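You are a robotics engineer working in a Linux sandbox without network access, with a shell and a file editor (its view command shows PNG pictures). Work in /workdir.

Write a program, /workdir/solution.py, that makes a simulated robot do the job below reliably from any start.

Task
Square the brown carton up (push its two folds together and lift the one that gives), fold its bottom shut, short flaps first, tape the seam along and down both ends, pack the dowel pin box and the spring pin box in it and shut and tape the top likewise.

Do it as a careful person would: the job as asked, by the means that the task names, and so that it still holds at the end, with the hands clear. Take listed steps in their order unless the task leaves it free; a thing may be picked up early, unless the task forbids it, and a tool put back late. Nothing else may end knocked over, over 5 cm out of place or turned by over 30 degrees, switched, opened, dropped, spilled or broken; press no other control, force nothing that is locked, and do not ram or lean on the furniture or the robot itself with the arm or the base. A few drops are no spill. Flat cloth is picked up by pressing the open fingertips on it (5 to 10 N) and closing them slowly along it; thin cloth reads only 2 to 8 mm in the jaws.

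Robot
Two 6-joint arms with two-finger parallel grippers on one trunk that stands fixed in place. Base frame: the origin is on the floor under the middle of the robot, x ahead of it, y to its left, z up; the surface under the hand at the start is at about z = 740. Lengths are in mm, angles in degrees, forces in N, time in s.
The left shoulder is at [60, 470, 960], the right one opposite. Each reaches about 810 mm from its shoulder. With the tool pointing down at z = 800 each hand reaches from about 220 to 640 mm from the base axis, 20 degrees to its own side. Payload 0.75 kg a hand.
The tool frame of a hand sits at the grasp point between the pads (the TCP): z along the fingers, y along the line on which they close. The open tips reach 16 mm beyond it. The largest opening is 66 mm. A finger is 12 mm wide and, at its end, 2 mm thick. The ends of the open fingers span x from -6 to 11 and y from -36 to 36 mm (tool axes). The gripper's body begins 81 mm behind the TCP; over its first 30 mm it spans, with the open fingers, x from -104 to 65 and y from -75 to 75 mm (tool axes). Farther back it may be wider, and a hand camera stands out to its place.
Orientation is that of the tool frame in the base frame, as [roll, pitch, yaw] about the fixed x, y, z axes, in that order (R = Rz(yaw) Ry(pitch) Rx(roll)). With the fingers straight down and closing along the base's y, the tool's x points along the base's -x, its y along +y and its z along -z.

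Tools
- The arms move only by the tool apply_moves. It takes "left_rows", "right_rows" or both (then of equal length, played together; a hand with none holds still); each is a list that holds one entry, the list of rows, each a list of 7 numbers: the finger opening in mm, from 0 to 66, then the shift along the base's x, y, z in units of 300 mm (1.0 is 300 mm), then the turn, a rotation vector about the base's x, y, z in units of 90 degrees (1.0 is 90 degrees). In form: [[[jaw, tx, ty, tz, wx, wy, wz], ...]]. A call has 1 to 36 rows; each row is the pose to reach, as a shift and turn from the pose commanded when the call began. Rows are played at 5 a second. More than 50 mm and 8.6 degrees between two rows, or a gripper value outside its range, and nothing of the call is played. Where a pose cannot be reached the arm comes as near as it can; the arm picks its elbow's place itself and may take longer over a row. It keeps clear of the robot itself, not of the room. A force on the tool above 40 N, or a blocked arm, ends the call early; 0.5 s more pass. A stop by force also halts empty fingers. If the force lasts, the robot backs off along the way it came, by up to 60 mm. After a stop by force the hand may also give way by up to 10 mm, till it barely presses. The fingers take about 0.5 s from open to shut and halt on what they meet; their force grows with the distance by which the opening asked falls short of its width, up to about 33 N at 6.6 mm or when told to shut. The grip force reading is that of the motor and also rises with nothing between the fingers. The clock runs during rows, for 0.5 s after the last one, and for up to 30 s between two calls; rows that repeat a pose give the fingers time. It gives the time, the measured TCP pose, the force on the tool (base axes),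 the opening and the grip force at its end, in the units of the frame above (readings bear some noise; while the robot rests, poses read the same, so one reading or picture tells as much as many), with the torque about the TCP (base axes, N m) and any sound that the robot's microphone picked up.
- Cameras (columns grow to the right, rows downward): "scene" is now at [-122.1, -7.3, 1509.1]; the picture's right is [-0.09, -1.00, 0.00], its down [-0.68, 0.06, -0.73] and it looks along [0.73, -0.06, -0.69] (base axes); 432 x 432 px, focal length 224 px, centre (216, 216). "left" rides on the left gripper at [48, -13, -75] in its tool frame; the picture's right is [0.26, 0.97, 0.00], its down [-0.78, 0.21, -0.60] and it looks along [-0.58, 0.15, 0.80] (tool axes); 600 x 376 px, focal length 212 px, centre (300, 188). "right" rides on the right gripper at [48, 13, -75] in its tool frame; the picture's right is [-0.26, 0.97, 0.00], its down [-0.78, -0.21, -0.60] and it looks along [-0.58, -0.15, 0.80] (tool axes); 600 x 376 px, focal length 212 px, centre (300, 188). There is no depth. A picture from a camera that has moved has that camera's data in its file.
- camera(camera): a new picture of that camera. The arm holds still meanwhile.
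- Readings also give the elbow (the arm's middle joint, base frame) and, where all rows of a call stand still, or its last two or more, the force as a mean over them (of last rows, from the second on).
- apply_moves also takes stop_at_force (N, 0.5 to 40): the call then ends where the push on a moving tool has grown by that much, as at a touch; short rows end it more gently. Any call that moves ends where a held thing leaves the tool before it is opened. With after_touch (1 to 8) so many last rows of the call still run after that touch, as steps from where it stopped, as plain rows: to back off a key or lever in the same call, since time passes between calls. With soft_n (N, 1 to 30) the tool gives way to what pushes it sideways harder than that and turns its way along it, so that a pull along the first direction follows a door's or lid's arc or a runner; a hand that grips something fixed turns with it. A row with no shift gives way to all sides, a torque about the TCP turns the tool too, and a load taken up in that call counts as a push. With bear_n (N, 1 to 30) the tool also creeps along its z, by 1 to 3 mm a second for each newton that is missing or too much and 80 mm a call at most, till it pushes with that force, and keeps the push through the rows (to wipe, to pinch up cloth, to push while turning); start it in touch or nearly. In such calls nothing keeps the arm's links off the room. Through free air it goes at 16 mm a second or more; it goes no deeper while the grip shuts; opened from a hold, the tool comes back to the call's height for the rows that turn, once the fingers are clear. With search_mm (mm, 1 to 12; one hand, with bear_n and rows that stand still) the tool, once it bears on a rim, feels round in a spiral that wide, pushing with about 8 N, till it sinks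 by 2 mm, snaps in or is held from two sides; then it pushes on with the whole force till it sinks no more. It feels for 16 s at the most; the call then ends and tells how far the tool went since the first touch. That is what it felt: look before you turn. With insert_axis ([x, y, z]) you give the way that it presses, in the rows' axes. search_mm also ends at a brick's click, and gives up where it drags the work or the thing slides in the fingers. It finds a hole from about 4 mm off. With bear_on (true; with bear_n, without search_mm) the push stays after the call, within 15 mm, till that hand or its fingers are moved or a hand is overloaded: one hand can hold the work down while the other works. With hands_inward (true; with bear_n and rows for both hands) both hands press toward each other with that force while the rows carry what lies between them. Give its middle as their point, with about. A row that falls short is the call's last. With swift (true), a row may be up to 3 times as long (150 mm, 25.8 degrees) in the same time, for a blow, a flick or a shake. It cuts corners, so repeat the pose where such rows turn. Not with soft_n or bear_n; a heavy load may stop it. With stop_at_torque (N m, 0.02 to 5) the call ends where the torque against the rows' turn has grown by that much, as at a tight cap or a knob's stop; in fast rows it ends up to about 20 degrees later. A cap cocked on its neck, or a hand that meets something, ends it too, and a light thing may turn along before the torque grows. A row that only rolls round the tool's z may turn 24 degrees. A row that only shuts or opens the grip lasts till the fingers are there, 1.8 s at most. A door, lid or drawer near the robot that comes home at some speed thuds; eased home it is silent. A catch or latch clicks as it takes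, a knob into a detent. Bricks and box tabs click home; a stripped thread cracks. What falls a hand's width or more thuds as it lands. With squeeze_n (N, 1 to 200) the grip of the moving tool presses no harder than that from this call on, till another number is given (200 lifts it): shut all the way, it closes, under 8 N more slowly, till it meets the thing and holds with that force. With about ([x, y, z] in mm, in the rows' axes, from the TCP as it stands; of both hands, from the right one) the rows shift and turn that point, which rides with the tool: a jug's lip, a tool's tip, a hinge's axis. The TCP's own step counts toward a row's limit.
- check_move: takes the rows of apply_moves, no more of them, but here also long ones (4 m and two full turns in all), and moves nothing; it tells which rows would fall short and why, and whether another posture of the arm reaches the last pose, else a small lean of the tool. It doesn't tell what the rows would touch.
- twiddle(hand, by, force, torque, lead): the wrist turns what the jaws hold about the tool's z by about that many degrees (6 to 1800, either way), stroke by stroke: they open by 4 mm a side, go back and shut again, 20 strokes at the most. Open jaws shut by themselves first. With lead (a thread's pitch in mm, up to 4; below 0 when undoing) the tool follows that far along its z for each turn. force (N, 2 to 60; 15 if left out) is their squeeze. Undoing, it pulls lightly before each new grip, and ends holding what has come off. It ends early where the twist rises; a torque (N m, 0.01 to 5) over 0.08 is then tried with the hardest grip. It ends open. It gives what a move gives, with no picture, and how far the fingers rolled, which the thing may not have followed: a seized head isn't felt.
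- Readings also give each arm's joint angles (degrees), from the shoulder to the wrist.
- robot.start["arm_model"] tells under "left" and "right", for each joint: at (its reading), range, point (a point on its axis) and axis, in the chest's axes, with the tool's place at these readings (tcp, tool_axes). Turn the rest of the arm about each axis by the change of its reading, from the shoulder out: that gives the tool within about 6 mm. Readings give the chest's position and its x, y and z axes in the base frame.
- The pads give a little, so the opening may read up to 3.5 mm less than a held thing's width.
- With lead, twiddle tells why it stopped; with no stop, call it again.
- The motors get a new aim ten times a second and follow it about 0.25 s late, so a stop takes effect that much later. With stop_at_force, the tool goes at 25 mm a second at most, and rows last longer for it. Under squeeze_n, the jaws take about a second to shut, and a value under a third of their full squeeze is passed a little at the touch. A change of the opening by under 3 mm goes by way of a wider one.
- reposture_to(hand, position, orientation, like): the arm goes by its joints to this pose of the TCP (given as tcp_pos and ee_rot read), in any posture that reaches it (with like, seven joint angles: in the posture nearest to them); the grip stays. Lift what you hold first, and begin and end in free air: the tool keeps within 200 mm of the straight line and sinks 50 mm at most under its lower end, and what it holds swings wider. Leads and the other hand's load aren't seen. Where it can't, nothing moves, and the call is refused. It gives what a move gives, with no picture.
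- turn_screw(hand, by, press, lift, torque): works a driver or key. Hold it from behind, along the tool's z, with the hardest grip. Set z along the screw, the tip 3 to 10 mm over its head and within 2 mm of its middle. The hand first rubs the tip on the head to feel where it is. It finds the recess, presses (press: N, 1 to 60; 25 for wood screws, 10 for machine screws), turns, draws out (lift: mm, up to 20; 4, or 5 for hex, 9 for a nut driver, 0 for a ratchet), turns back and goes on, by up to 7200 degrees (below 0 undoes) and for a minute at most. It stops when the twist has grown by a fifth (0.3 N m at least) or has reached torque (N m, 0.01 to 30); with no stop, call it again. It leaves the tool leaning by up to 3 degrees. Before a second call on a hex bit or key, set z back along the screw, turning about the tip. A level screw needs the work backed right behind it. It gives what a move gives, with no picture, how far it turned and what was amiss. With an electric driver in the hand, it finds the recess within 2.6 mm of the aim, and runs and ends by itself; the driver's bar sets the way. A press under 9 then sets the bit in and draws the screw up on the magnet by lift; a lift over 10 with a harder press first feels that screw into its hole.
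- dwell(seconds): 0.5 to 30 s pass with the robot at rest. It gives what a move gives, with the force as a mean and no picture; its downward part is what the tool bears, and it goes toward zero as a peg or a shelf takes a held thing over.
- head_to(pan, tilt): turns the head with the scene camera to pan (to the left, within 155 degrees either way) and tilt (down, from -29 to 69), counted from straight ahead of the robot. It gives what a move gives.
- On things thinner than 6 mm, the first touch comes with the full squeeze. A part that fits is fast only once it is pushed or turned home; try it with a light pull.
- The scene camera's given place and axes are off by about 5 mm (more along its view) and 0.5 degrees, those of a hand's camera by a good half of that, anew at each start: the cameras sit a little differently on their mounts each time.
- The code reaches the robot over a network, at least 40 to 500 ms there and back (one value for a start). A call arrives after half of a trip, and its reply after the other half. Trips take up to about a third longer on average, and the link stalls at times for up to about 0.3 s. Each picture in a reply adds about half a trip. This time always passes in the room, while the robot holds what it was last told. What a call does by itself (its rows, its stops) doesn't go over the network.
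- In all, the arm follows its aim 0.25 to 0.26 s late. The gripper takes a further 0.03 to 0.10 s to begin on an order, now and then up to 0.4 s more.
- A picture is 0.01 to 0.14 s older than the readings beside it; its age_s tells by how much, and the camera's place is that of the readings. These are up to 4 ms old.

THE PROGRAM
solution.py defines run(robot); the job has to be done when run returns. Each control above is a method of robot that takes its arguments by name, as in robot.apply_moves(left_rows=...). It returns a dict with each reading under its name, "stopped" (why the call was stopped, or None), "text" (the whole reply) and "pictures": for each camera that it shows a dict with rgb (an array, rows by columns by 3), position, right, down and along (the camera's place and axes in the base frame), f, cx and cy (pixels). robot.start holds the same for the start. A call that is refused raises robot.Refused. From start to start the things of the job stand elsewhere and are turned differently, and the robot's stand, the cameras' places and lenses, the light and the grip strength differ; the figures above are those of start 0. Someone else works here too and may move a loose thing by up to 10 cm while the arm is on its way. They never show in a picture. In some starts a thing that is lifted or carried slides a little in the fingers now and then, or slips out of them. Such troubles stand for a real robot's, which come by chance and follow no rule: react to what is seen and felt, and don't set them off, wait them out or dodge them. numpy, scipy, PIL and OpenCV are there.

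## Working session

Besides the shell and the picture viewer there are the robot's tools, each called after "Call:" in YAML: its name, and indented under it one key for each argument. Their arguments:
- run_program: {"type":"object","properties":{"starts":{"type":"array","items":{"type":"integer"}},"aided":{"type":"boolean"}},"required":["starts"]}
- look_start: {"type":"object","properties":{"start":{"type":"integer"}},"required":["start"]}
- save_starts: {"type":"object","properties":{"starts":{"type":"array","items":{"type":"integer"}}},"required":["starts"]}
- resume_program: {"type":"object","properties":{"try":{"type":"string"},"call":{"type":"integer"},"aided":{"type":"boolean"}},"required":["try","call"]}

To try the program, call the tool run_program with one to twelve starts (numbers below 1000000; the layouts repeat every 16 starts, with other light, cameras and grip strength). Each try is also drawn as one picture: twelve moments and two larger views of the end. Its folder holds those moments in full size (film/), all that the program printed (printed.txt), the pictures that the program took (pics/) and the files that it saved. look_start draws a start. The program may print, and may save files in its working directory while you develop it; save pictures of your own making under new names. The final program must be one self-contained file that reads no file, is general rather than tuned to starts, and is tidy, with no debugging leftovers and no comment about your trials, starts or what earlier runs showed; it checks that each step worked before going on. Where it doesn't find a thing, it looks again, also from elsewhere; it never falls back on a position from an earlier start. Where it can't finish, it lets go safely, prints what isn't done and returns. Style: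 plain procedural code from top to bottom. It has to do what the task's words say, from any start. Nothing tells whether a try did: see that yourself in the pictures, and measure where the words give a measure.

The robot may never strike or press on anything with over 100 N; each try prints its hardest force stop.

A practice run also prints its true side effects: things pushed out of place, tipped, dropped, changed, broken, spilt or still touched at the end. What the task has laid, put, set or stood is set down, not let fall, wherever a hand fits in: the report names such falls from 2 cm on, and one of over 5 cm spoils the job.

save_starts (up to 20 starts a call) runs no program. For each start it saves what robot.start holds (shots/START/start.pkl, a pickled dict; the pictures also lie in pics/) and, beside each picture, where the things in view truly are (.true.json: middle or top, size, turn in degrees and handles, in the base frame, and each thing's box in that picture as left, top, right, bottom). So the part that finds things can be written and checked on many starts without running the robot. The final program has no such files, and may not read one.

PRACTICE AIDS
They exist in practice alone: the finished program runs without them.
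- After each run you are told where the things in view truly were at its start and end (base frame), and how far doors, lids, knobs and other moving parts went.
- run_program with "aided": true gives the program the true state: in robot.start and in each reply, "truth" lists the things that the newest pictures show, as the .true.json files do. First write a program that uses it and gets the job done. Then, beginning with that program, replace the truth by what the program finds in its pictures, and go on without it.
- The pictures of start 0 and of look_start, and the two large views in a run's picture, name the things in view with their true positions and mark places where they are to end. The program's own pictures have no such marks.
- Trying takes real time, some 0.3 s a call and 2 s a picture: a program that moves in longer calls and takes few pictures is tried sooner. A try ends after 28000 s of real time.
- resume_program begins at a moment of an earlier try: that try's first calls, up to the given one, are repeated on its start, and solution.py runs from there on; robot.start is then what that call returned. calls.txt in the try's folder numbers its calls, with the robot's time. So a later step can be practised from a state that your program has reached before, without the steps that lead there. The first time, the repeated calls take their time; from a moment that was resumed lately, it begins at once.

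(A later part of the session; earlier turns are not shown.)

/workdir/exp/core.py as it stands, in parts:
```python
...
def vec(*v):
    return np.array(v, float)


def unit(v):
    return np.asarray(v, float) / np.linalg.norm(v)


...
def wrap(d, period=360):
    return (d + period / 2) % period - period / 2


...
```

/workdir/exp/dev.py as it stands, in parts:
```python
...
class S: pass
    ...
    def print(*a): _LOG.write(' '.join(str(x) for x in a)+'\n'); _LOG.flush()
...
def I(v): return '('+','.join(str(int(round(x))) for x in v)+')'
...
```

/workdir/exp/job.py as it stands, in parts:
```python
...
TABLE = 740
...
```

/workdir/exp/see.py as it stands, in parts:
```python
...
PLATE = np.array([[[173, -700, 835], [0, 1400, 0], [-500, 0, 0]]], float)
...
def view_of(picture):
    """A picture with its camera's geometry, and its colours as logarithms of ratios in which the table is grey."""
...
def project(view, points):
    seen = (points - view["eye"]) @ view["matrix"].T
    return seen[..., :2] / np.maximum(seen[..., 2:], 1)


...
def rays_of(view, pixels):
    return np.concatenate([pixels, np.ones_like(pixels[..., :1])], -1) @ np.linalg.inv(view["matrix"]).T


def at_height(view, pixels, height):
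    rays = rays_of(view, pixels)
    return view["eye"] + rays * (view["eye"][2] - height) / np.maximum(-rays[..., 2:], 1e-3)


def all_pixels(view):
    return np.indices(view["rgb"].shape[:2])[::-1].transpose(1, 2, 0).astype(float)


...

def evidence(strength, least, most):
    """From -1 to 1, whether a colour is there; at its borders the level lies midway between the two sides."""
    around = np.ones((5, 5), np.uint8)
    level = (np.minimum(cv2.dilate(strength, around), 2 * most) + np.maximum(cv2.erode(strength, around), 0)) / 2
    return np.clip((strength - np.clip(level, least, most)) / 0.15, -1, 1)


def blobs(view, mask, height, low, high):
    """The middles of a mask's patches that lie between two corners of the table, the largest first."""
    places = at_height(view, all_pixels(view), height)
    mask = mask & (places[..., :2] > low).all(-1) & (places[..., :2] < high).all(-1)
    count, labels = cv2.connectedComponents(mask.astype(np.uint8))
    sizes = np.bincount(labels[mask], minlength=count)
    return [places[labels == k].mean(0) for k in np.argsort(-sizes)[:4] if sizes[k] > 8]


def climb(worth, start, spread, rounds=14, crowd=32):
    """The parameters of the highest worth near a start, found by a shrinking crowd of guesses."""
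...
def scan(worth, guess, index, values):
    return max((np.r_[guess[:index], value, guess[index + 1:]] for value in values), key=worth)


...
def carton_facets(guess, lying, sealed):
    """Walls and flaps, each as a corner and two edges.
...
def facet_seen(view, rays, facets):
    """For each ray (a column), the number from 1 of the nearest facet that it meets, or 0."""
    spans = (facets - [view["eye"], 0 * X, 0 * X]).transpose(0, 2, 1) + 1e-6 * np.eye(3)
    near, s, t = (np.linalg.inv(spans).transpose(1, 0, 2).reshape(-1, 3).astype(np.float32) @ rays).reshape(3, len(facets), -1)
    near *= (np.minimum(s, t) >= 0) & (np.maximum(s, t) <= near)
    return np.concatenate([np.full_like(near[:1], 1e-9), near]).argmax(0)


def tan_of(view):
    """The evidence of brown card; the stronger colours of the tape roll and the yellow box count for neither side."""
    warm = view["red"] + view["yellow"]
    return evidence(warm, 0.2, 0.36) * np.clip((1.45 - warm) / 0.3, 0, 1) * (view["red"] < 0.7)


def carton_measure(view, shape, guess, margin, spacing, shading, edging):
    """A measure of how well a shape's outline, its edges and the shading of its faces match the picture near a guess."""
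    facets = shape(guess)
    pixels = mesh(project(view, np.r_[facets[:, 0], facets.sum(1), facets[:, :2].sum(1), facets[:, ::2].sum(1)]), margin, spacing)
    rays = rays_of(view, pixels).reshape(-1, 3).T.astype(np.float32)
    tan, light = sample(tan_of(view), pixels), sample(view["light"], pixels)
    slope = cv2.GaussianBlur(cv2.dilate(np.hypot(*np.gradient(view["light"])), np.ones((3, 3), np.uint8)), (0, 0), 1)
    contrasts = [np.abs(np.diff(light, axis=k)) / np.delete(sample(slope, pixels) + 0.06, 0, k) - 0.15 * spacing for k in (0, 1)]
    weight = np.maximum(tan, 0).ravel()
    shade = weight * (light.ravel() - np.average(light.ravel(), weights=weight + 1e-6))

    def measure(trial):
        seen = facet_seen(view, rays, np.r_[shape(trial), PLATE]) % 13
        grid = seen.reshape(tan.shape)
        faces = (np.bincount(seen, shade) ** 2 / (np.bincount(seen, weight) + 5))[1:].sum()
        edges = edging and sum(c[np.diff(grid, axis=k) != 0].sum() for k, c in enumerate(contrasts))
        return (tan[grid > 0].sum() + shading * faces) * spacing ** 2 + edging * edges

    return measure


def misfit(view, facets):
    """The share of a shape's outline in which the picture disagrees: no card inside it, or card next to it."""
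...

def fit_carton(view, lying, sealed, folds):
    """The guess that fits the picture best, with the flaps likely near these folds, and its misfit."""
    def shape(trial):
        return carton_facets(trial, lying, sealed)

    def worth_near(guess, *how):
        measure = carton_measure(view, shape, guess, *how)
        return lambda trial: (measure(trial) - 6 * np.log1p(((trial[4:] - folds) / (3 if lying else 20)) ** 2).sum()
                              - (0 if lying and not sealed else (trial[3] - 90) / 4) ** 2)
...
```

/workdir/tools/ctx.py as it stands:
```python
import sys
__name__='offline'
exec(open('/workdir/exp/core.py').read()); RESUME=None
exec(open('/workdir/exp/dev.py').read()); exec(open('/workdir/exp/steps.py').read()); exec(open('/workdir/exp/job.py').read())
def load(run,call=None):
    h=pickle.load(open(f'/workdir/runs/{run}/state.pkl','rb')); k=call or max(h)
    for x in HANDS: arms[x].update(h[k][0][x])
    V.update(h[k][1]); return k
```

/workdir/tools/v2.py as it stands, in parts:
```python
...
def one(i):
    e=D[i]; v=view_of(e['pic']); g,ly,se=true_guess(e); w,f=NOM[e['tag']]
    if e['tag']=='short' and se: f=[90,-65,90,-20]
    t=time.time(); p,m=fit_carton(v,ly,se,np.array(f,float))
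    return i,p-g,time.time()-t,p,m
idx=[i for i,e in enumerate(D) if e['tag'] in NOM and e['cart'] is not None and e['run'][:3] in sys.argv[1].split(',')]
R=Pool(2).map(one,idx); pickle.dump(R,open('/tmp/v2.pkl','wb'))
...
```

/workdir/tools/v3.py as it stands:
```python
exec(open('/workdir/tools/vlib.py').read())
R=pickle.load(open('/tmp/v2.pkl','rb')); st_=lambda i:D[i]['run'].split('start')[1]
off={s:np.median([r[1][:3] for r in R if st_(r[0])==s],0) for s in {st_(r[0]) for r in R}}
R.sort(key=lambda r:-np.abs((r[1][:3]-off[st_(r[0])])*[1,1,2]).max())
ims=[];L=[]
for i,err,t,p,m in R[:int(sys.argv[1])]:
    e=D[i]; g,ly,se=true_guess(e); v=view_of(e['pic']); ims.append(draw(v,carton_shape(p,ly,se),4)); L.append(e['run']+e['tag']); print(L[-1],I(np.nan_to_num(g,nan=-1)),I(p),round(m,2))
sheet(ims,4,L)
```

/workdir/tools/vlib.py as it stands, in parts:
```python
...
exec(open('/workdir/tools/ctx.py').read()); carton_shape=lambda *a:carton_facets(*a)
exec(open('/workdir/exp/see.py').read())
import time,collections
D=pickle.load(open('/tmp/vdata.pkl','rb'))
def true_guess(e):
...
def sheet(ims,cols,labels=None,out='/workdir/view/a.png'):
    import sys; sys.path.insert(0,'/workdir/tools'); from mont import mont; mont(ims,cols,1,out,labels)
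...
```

View /workdir/view/a.png

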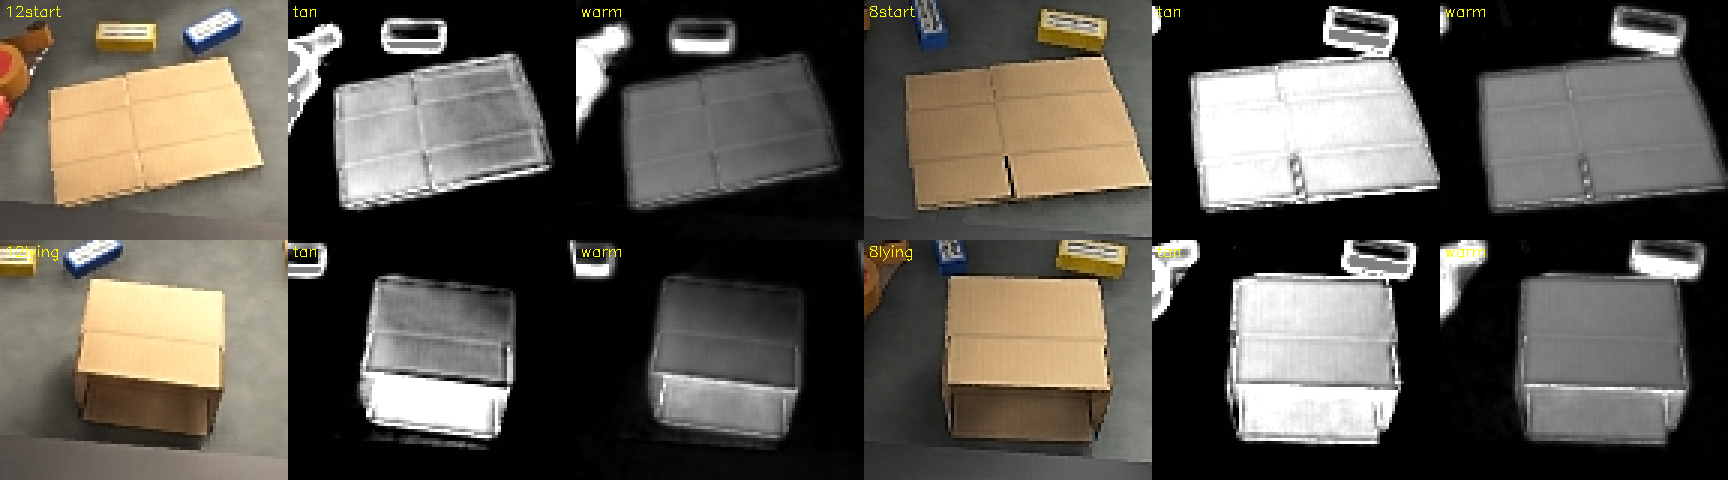

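```bash
cd /workdir && cat > tools/w2.py <<'EOF'
exec(open('/workdir/tools/vlib.py').read())
import json,glob
rows=collections.defaultdict(list)
def add(s,v,g,ly,se,truth):
    g=np.nan_to_num(g,nan=0)
    inside=(facet_seen(v,rays_of(v,all_pixels(v)).reshape(-1,3).T.astype(np.float32),np.r_[carton_facets(g,ly,se),PLATE])%13>0).reshape(v['light'].shape).astype(np.uint8)
    core=cv2.erode(inside,np.ones((9,9)))>0; wide=cv2.dilate(inside,np.ones((41,41)))>cv2.dilate(inside,np.ones((11,11)))
    P=at_height(v,all_pixels(v),760)
    for n,t in truth.items():
        if 'gun' in n or 'pin box' in n: wide&=np.linalg.norm(P[...,:2]-t['centre'][:2],axis=-1)>(190 if 'gun' in n else 90)
    wide&=(P[...,0]>270)&(P[...,0]<680)
    w=v['red']+v['yellow']; R=v['rgb'].max(2)
    if core.sum()>50 and wide.sum()>50: rows[s].append([*np.percentile(w[core],[3,50]),np.percentile(R[core],90),*np.percentile(w[wide],[50,97]),np.percentile(R[wide],97)])
for e in D:
    if e['tag'] in('start','flat','tube','lying','down') and e['cart'] is not None:
        add(e['run'].split('start')[1],view_of(e['pic']),*true_guess(e),e['truth'])
for s,r in rows.items():
    r=np.array(r); print(s,len(r),'card p3 %.2f med %.2f R %d | table med %.2f p97 %.2f R %d'%(r[:,0].min(),r[:,1].min(),r[:,2].max(),r[:,3].max(),r[:,4].max(),r[:,5].max()))
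EOF
python tools/w2.py; ls shots/100 shots/100/pics
```

```text
1 21 card p3 0.14 med 0.31 R 255 | table med 0.01 p97 0.10 R 185
10 27 card p3 0.30 med 0.42 R 255 | table med -0.00 p97 0.02 R 172
3 14 card p3 0.41 med 0.47 R 245 | table med 0.00 p97 0.50 R 201
5 5 card p3 0.36 med 0.46 R 255 | table med -0.01 p97 0.07 R 157
12 25 card p3 0.12 med 0.30 R 255 | table med 0.00 p97 0.47 R 249
15 25 card p3 0.42 med 0.46 R 250 | table med -0.00 p97 0.02 R 149
9 13 card p3 0.41 med 0.47 R 255 | table med -0.00 p97 0.05 R 162
7 13 card p3 0.30 med 0.41 R 236 | table med 0.00 p97 0.02 R 149
6 7 card p3 0.44 med 0.48 R 212 | table med -0.00 p97 0.01 R 128
8 11 card p3 0.38 med 0.48 R 227 | table med 0.00 p97 0.02 R 155
202 1 card p3 0.32 med 0.49 R 255 | table med -0.01 p97 0.03 R 182
204 1 card p3 0.47 med 0.51 R 239 | table med 0.00 p97 0.01 R 140
213 1 card p3 0.47 med 0.50 R 217 | table med -0.00 p97 0.01 R 129
214 2 card p3 0.40 med 0.47 R 237 | table med -0.00 p97 0.02 R 145
shots/100:
pics
start.pkl

shots/100/pics:
000_left.json
000_left.png
000_left.true.json
000_right.json
000_right.png
000_right.true.json
000_scene.json
000_scene.png
000_scene.true.json
```

```bash
cd /workdir && python - <<'EOF'
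s=open('exp/see.py').read()
a=s.index('def evidence('); b=s.index('def blobs(')
s=s[:a]+'''def evidence(strength, least, most):
    """From -1 to 1, whether a colour is there; at its borders the level is half its strength."""
    level = np.clip(cv2.dilate(strength, np.ones((5, 5))) / 2, least, most)
    return np.clip((strength - level) / 0.15, -1, 1)


'''+s[b:]
a=s.index('def tan_of('); b=s.index('def carton_measure(')
s=s[:a]+'''def tan_of(view):
    """The evidence of brown card, which pales in glare; the stronger colours of tape roll and box count for neither side."""
    warm = view["red"] + view["yellow"]
    glare = np.clip((view["rgb"][..., 1] - 195) / 55, 0, 1)
    tan = evidence(np.maximum(warm, np.minimum(warm * (1 + 2.5 * glare), 0.5)), 0.17, 0.36)
    return tan * np.clip((1.45 - warm) / 0.3, 0, 1) * (view["red"] < 0.7)


'''+s[b:]
a=s.index('def fit_carton(')
s=s[:a]+'''def fit_carton(view, lying, sealed, folds, walls):
    """The guess that fits the picture best, with flaps and walls likely near these angles, and its misfit."""
    def shape(trial):
        return carton_facets(trial, lying, sealed)

    def worth_near(guess, *how):
        measure = carton_measure(view, shape, guess, *how)
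        return lambda trial: (measure(trial) - 6 * np.log1p(((trial[4:] - folds) / 20) ** 2).sum()
                              - (len(walls) == 1) * ((trial[3] - walls[0]) / 4) ** 2)

    card = cv2.morphologyEx((tan_of(view) > 0.2).astype(np.uint8), cv2.MORPH_OPEN, np.ones((5, 5)))
    middles = blobs(view, card > 0, TABLE + 50, (120, -450), (720, 480))
    if not middles:
        return None, 1
    free = np.r_[1, 1, 1, max(walls) > 2, [not lying] * 4]
    starts = [np.r_[middles[0][:2], course, wall, folds] for course in ((70, 110) if lying else (0, 45, 90, 135)) for wall in walls]
    rough = worth_near(starts[0], 24, 3, 3, 0)
    guess = max((climb(rough, start, free * (20, 20, 12, 4 * len(walls), 1, 1, 1, 1), 7, 20) for start in starts), key=rough)
    guess = climb(worth_near(guess, 10, 1.8, 3, 0), guess, free * (8, 8, 4, 4, 12, 12, 12, 12), 12)
    fine = worth_near(guess, 7, 1, 1, 2)
    rivals = [guess]
    for step in () if lying else range(-24, 25, 6):
        rival = guess + step * np.r_[unit(guess[:2] - view["eye"][:2]), np.zeros(6)]
        for index in (7, 5, 4, 6):
            rival = scan(fine, rival, index, np.arange(-75, 125, 7) if step == 0 else rival[index] + np.arange(-42, 43, 7))
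        rivals.append(rival)
    rivals = sorted(rivals, key=fine)[-2:]
    guess = max((climb(fine, rival, free * (3, 2, 1.2, 1.5, 5, 5, 5, 5), 12) for rival in rivals), key=fine)
    guess[2:4] = wrap(guess[2] - 65, 180) + 65, max(guess[3], 2)
    return guess, misfit(view, shape(guess))
'''
open('exp/see.py','w').write(s)
s=open('tools/v2.py').read()
s=s.replace("p,m=fit_carton(v,ly,se,np.array(f,float))","p,m=fit_carton(v,ly,se,np.array(f,float),(4,35,85) if e['tag']=='tube' else (w,))")
s=s.replace("e['run'][:3] in sys.argv[1].split(',')]","e['run'][:3] in sys.argv[1].split(',') and (len(sys.argv)<3 or e['tag'] in sys.argv[2].split(','))]")
open('tools/v2.py','w').write(s)
EOF
python tools/v2.py 084,085,086
```

```text
time 2.23133063544497
{'7': '(-2,-1,0)', '15': '(1,-4,0)', '12': '(5,-3,-1)', '1': '(-9,-1,0)', '6': '(4,0,-1)', '8': '(5,-11,0)', '9': '(6,3,0)', '10': '(0,-7,0)'}
start   18 med (1,0,0,0,0,0,0,0) rms [2.1 1.2 0.6 0. ] max (4,2,1,0,0,0,0,0) misfit 5.2
flat    18 med (-1,0,0,0,0,0,0,0) rms [0.8 1.2 0.5 0. ] max (2,2,1,0,0,0,0,0) misfit 1.7
tube    21 med (0,2,0,-2,0,0,0,0) rms [2.8 3.3 0.9 3.8] max (7,6,2,7,0,0,0,0) misfit 4.5
down    16 med (1,0,0,0,-1,2,0,0) rms [1.  1.3 0.5 1. ] max (2,5,1,3,11,5,4,5) misfit 7.6
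short   20 med (-1,0,0,0,-3,2,1,-3) rms [3.8 0.5 0.4 1. ] max (14,1,1,3,15,10,16,31) misfit 7.9
long    19 med (2,0,0,0,-5,1,-1,2) rms [2.1 1.  0.3 0.9] max (4,2,1,2,88,8,65,3) misfit 6.2
slewed  21 med (1,0,0,1,-1,5,-1,1) rms [1.5 0.7 0.3 0.8] max (3,1,1,1,16,9,55,2) misfit 9.2
taped   17 med (0,0,0,0,-61,-10,-9,-3) rms [1.4 0.5 0.3 0.8] max (3,1,1,2,67,110,17,61) misfit 4.2
back    11 med (1,0,0,-1,-17,2,-11,-50) rms [1.3 0.8 1.1 1.3] max (2,2,3,3,87,37,11,51) misfit 6.8
lying   10 med (0,1,0,4,0,-1,0,0) rms [0.7 1.2 0.5 3.8] max (1,2,1,6,0,1,0,1) misfit 3.3
up      10 med (-1,0,0,0,0,2,1,1) rms [1.2 1.  0.6 0.8] max (2,3,2,2,11,3,3,3) misfit 5.4
spread  10 med (0,0,0,-1,0,-1,2,1) rms [0.9 0.7 0.3 0.7] max (2,1,1,1,2,19,6,57) misfit 7.3
packed  18 med (0,0,0,-1,0,-1,2,-1) rms [3.5 0.7 0.5 0.9] max (15,1,2,2,2,37,5,56) misfit 13.4
```

```bash
cd /workdir && python tools/v3.py 8
```

```text
086_start8packed (276,4,92,92,-16,-10,-23,-22) (295,-6,91,94,-17,-48,-22,-4) 0.08
086_start8short (279,4,91,92,100,-10,94,-22) (270,-6,92,89,89,0,90,-53) 0.04
086_start6tube (348,-132,88,2,0,0,-1,0) (345,-131,88,6,0,0,0,0) 0.0
084_start1short (333,-13,87,93,84,-63,86,-20) (316,-15,88,92,80,-58,87,-30) 0.08
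085_start6tube (349,-132,88,3,0,0,-1,0) (347,-133,88,7,0,0,0,0) 0.0
084_start9tube (343,-53,91,91,-1,-1,0,0) (349,-44,91,84,0,0,0,0) 0.02
084_start7tube (341,-49,90,90,-1,-1,0,0) (340,-43,90,84,0,0,0,0) 0.02
085_start7tube (341,-50,89,90,-1,-1,0,0) (340,-45,91,84,0,0,0,0) 0.02
```

View /workdir/view/a.png

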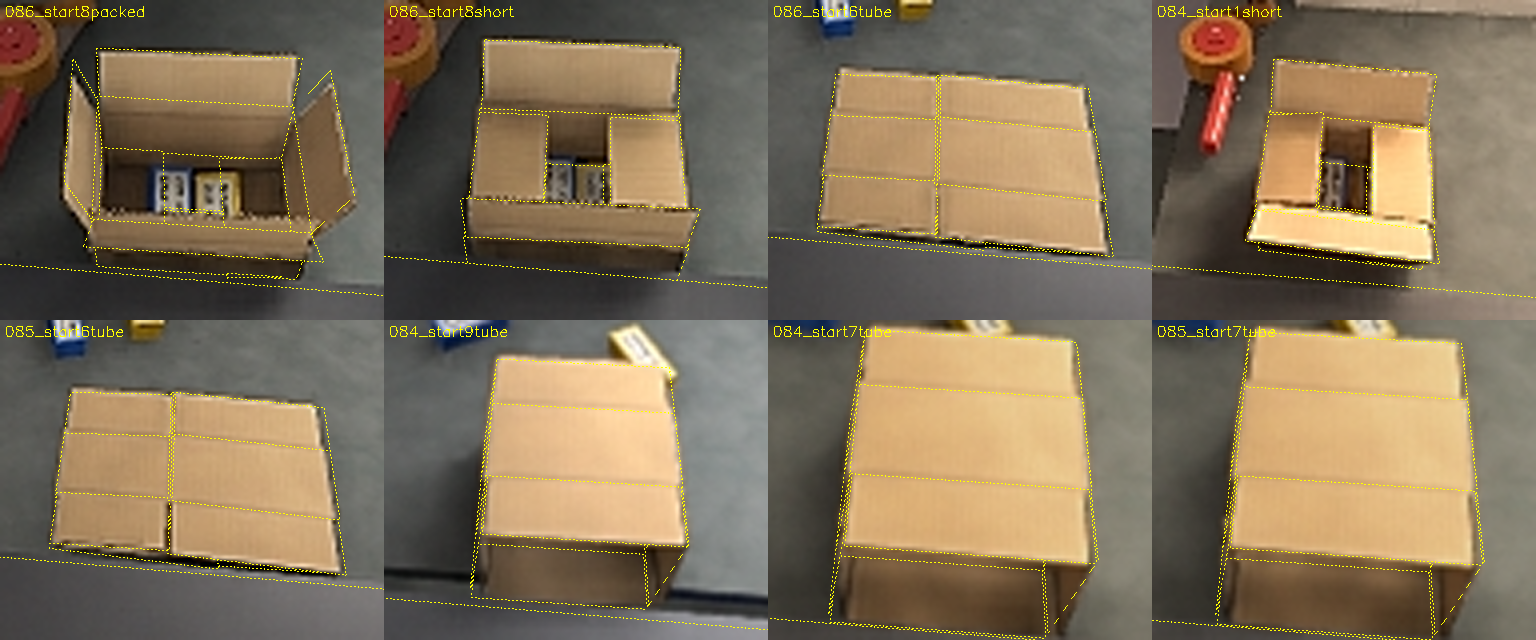

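```bash
cd /workdir && cat > tools/w3.py <<'EOF'
exec(open('/workdir/tools/vlib.py').read())
R=pickle.load(open('/tmp/v2.pkl','rb')); st_=lambda i:D[i]['run'].split('start')[1]
off={s:np.median([r[1][:3] for r in R if st_(r[0])==s],0) for s in {st_(r[0]) for r in R}}
R=[r for r in R if D[r[0]]['tag'] in('packed','spread','short')]
R.sort(key=lambda r:-np.abs((r[1][:3]-off[st_(r[0])])*[1,1,2]).max())
for i,err,t,p,m in R[:6]:
    e=D[i]; g,ly,se=true_guess(e); v=view_of(e['pic']); g=np.nan_to_num(g); g[:3]+=off[st_(i)]
    sh=lambda t:carton_facets(t,ly,se); f=carton_measure(v,sh,p,10,1,1,2)
    g2=climb(f,g,(3,2,1.2,1.5,5,5,5,5),12)
    print(e['run'],e['tag'],I(g),round(f(g)),'->',I(g2),round(f(g2)),'| found',I(p),round(f(p)))
EOF
python tools/w3.py
```

```text
086_start8 packed (281,-7,93,92,-16,-10,-23,-22) 3374 -> (279,-7,93,91,-17,-8,-20,-20) 3459 | found (295,-6,91,94,-17,-48,-22,-4) 3376
086_start8 short (284,-7,91,92,100,-10,94,-22) 2987 -> (282,-7,92,92,94,-8,100,-21) 3057 | found (270,-6,92,89,89,0,90,-53) 3104
084_start1 short (324,-14,87,93,84,-63,86,-20) 2190 -> (319,-14,88,92,84,-60,87,-24) 2269 | found (316,-15,88,92,80,-58,87,-30) 2257
084_start9 short (346,-58,93,87,102,0,102,-1) 3185 -> (344,-58,93,86,102,4,99,-7) 3244 | found (343,-58,94,86,99,5,98,-8) 3245
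086_start7 short (341,-16,86,93,95,-59,94,-20) 3552 -> (339,-16,85,93,87,-58,94,-23) 3613 | found (338,-16,86,92,88,-57,92,-23) 3606
086_start8 spread (257,-9,92,92,-16,-11,-23,-22) 3771 -> (255,-10,92,91,-16,-10,-20,-21) 3836 | found (255,-8,91,92,-14,-30,-21,-20) 3860
```

```bash
cd /workdir && sed -i 's|measure(trial) - 6 \* np.log1p(((trial\[4:\] - folds) / 20) \*\* 2).sum()|measure(trial) - 25 * np.log1p(((trial[4:] - folds) / 14) ** 2).sum()|' exp/see.py && sed -i "s|    t=time.time(); p,m|    if se and e['tag'] in('short','packed') and g[5]>-30: f=[f[0],-10,*f[2:]]\n    t=time.time(); p,m|" tools/v2.py && python tools/v2.py 082,083,084,085,086 down,short,long,up,spread,packed,slewed
```

```text
time 2.2511985542798283
{'1': '(-9,-1,1)', '7': '(-2,-1,0)', '3': '(-4,3,0)', '12': '(5,-3,0)', '8': '(4,-10,0)', '9': '(6,2,0)', '10': '(0,-8,0)', '15': '(1,-4,0)'}
down    27 med (1,0,0,0,0,2,0,-1) rms [1.  0.5 0.6 0.7] max (2,1,1,2,2,4,3,4) misfit 7.8
short   37 med (-1,0,0,-1,-3,2,0,-2) rms [2.5 0.4 0.4 0.9] max (12,1,1,2,80,36,24,15) misfit 7.8
long    35 med (2,0,0,0,-3,-2,-3,2) rms [2.  0.9 0.3 0.6] max (4,2,1,2,14,9,13,3) misfit 7.0
slewed  36 med (1,0,0,1,-4,2,-3,1) rms [ 1.8  4.1 15.6  0.9] max (6,24,94,2,16,8,79,34) misfit 9.2
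up      17 med (-1,0,0,0,0,2,1,0) rms [1.3 0.6 0.6 0.8] max (2,1,1,2,2,3,2,3) misfit 5.4
spread  16 med (0,0,0,-1,0,-1,3,0) rms [0.8 0.6 0.4 0.9] max (2,1,1,2,2,20,6,4) misfit 7.7
packed  30 med (0,0,0,-1,0,-1,3,0) rms [0.9 0.7 0.3 1. ] max (2,2,1,2,2,3,6,6) misfit 13.8
```

```bash
cd /workdir && python tools/v3.py 4
```

```text
083_start9slewed (327,5,44,92,97,46,94,-38) (339,-17,138,92,87,47,14,-4) 0.01
086_start8short (279,4,91,92,100,-10,94,-22) (295,-6,91,93,91,-46,93,-7) 0.04
083_start1short (338,-18,89,93,93,-62,91,-21) (324,-19,89,91,85,-59,92,-24) 0.07
084_start1short (333,-13,87,93,84,-63,86,-20) (319,-15,88,92,82,-60,91,-24) 0.08
```

View /workdir/view/a.png

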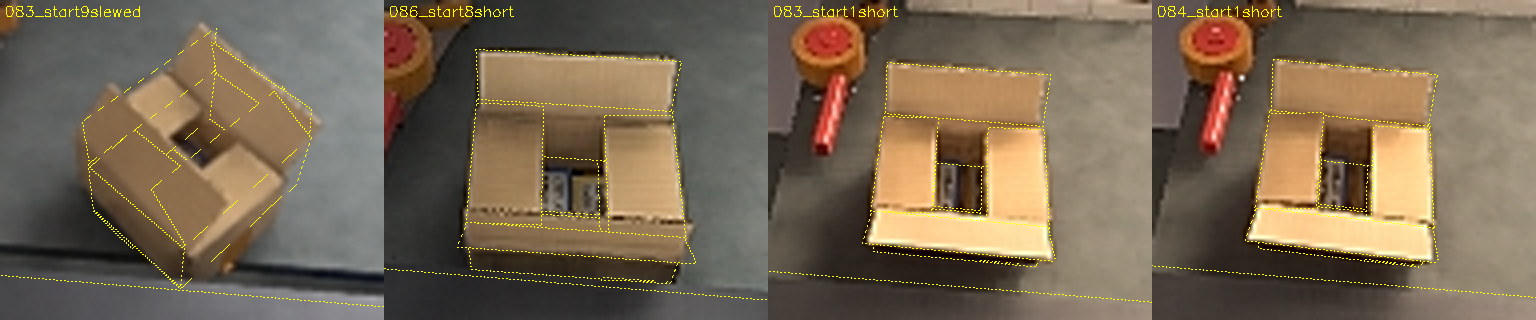

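```bash
cd /workdir && cat > tools/w4.py <<'EOF'
exec(open('/workdir/tools/vlib.py').read())
print(collections.Counter((e['tag'],e['cam']) for e in D))
ims=[];L=[];seen=set()
for e in D[::-1]:
    s=e['run'].split('start')[1]
    if e['tag']=='gun' and e['cam']=='left' and s not in seen: seen.add(s); ims.append(e['pic']['rgb'][:,:,::-1].copy()); L.append(e['run'])
sheet(ims[:6],3,L)
EOF
python tools/w4.py
```

```text
Counter({('start', 'scene'): 46, ('wait', 'scene'): 42, ('short', 'scene'): 40, ('cal', 'scene'): 40, ('tube', 'scene'): 38, ('long', 'scene'): 38, ('slewed', 'scene'): 38, ('gun', 'left'): 38, ('hand', 'left'): 36, ('hand', 'right'): 36, ('flat', 'scene'): 34, ('held', 'scene'): 34, ('packed', 'scene'): 32, (None, 'scene'): 31, ('down', 'scene'): 30, ('taped', 'scene'): 30, ('pre', 'left'): 21, ('enter', 'left'): 20, ('back', 'scene'): 19, ('lying', 'scene'): 18, ('up', 'scene'): 18, ('spread', 'scene'): 17, ('pre', 'right'): 12, ('enter', 'right'): 12, ('end', 'left'): 11, ('end', 'right'): 11, ('gun', 'scene'): 3, ('away', 'scene'): 1, ('home', 'scene'): 1})
```

View /workdir/view/a.png

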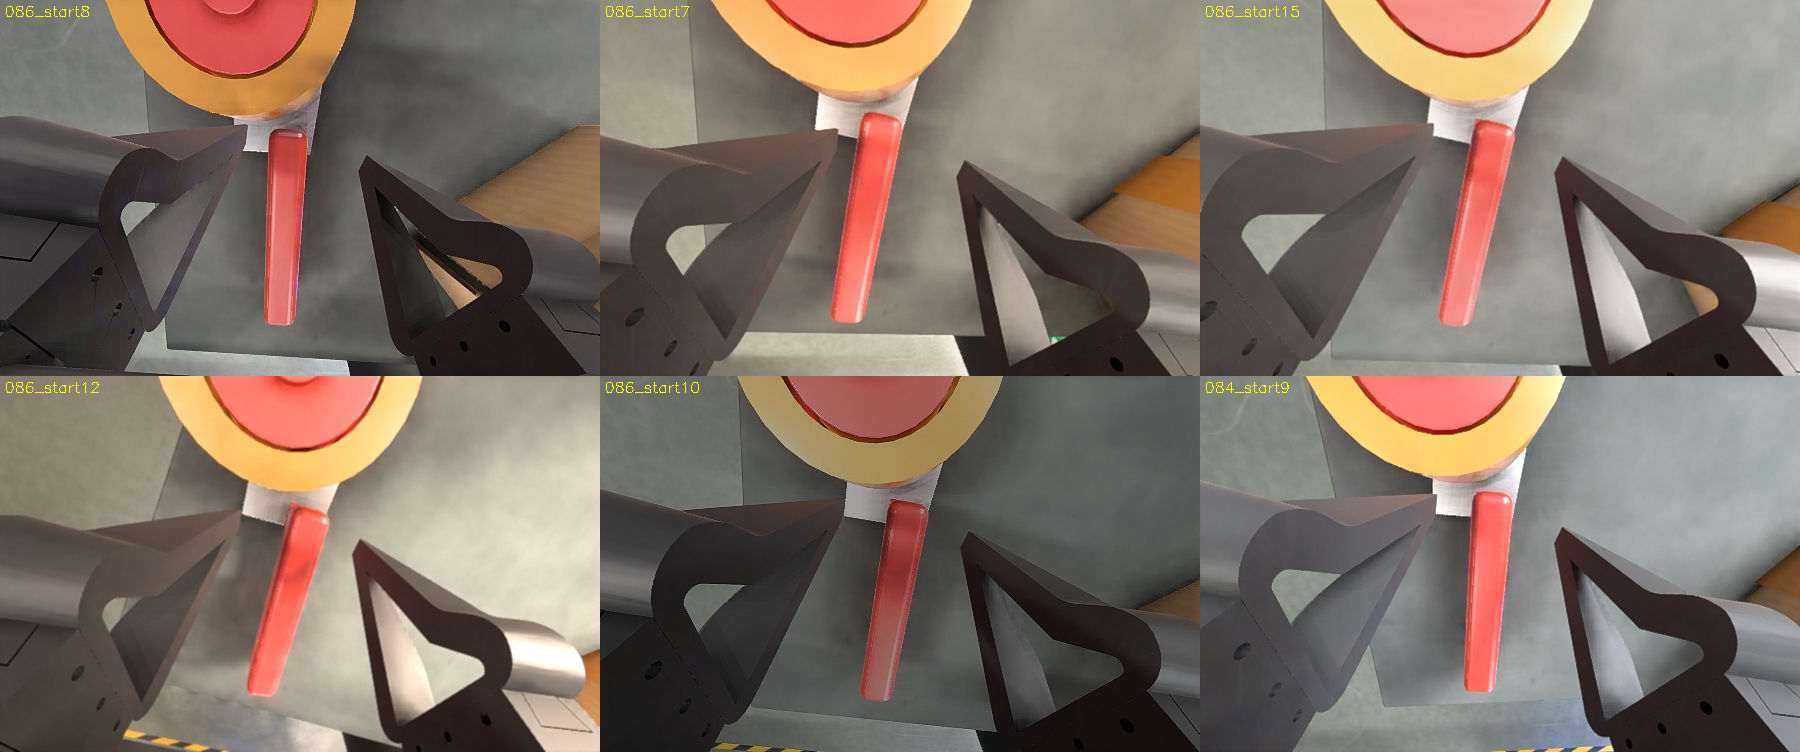

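```bash
cd /workdir && cat > tools/w4.py <<'EOF'
exec(open('/workdir/tools/vlib.py').read())
ims=[];L=[];seen=collections.Counter()
for e in D[::-1]:
    s=e['run'].split('start')[1]
    if e['tag']=='wait' and seen[s]<2:
        seen[s]+=1; v=view_of(e['pic']); c=project(v,vec(*e['truth']['red tape gun']['centre'])).astype(int)
        ims.append(cv2.resize(e['pic']['rgb'][c[1]-45:c[1]+55,c[0]-50:c[0]+60,::-1],None,fx=4,fy=4,interpolation=cv2.INTER_CUBIC)); L.append(e['run'])
sheet(ims[:8],4,L)
print(D[-1]['truth']['red tape gun'])
EOF
python tools/w4.py
```

```text
{'name': 'red tape gun', 'centre': [440.0, 243.0, 769.0], 'size': [307.0, 125.0, 58.0], 'yaw': 1.0, 'tilt': 0, 'foot_top_z': [740.0, 798.0], 'handles': [[347.0, 223.0, 769.0]]}
```

View /workdir/view/a.png

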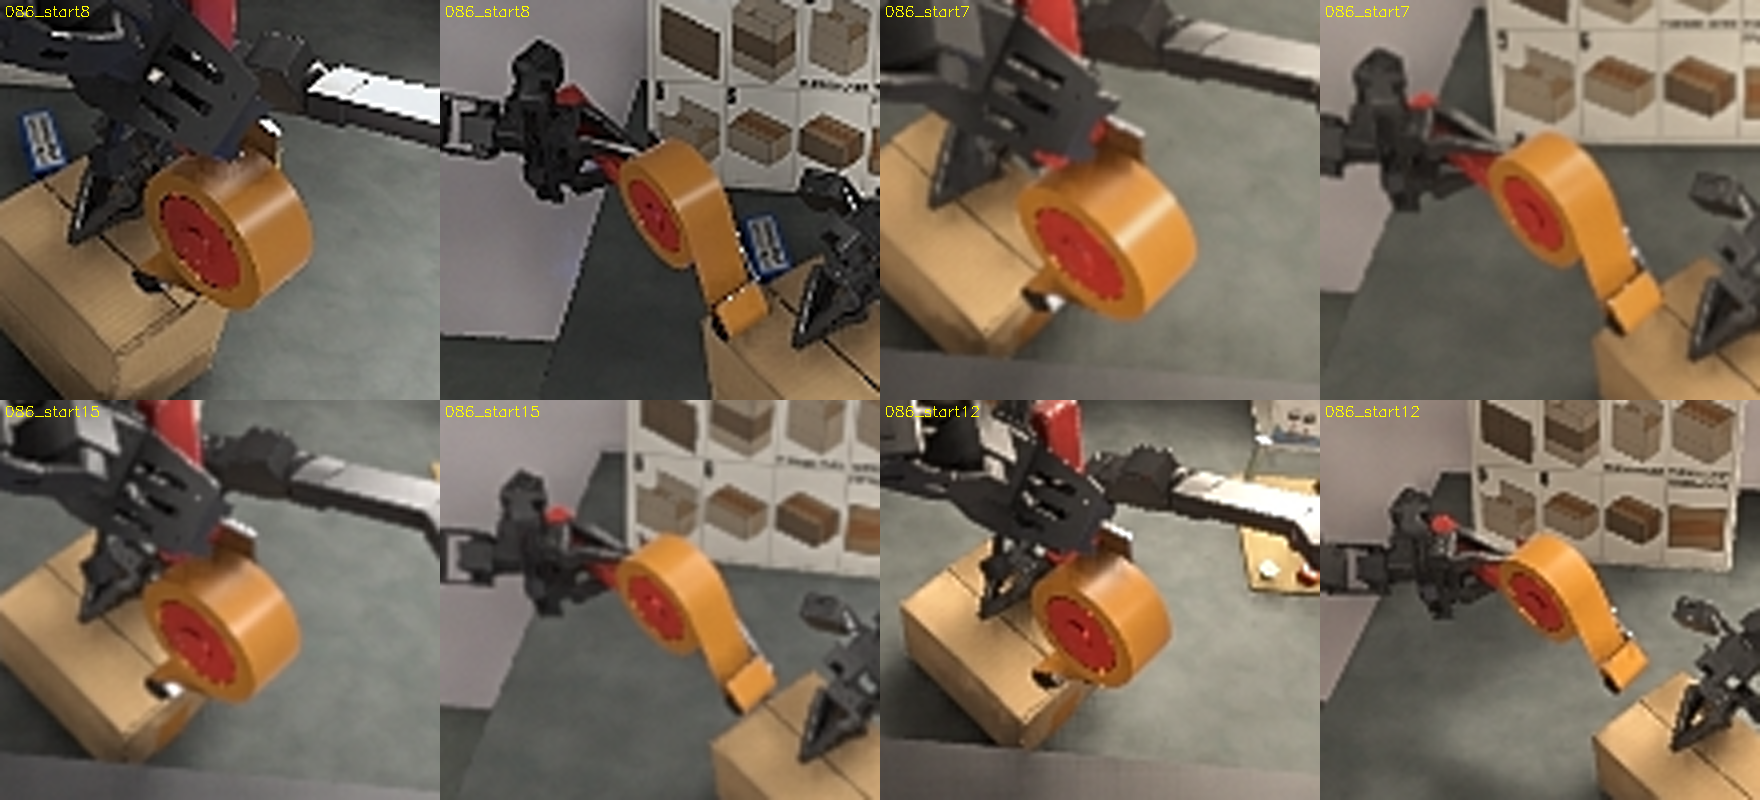

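```bash
cd /workdir && cat > tools/w4.py <<'EOF'
exec(open('/workdir/tools/vlib.py').read())
ims=[];L=[];seen=collections.Counter()
for e in D[::-1]:
    s=e['run'].split('start')[1]
    if e['tag']=='pre' and seen[s]<2:
        seen[s]+=1; ims.append(cv2.resize(e['pic']['rgb'][:,:,::-1],None,fx=.72,fy=.72,interpolation=cv2.INTER_AREA)); L.append(e['run']+e['cam'])
seen=set()
for e in D[::-1]:
    s=e['run'].split('start')[1]
    if e['tag']=='spread' and s not in seen:
        seen.add(s); v=view_of(e['pic']); c=project(v,vec(500,0,760)).astype(int)
        ims.append(cv2.resize(e['pic']['rgb'][c[1]-40:c[1]+50,c[0]-72:c[0]+72,::-1],None,fx=3,fy=3,interpolation=cv2.INTER_CUBIC)); L.append(e['run'])
sheet(ims[:12]+ims[-8:],4,L[:12]+L[-8:])
EOF
python tools/w4.py
```

```text
(no output)
```

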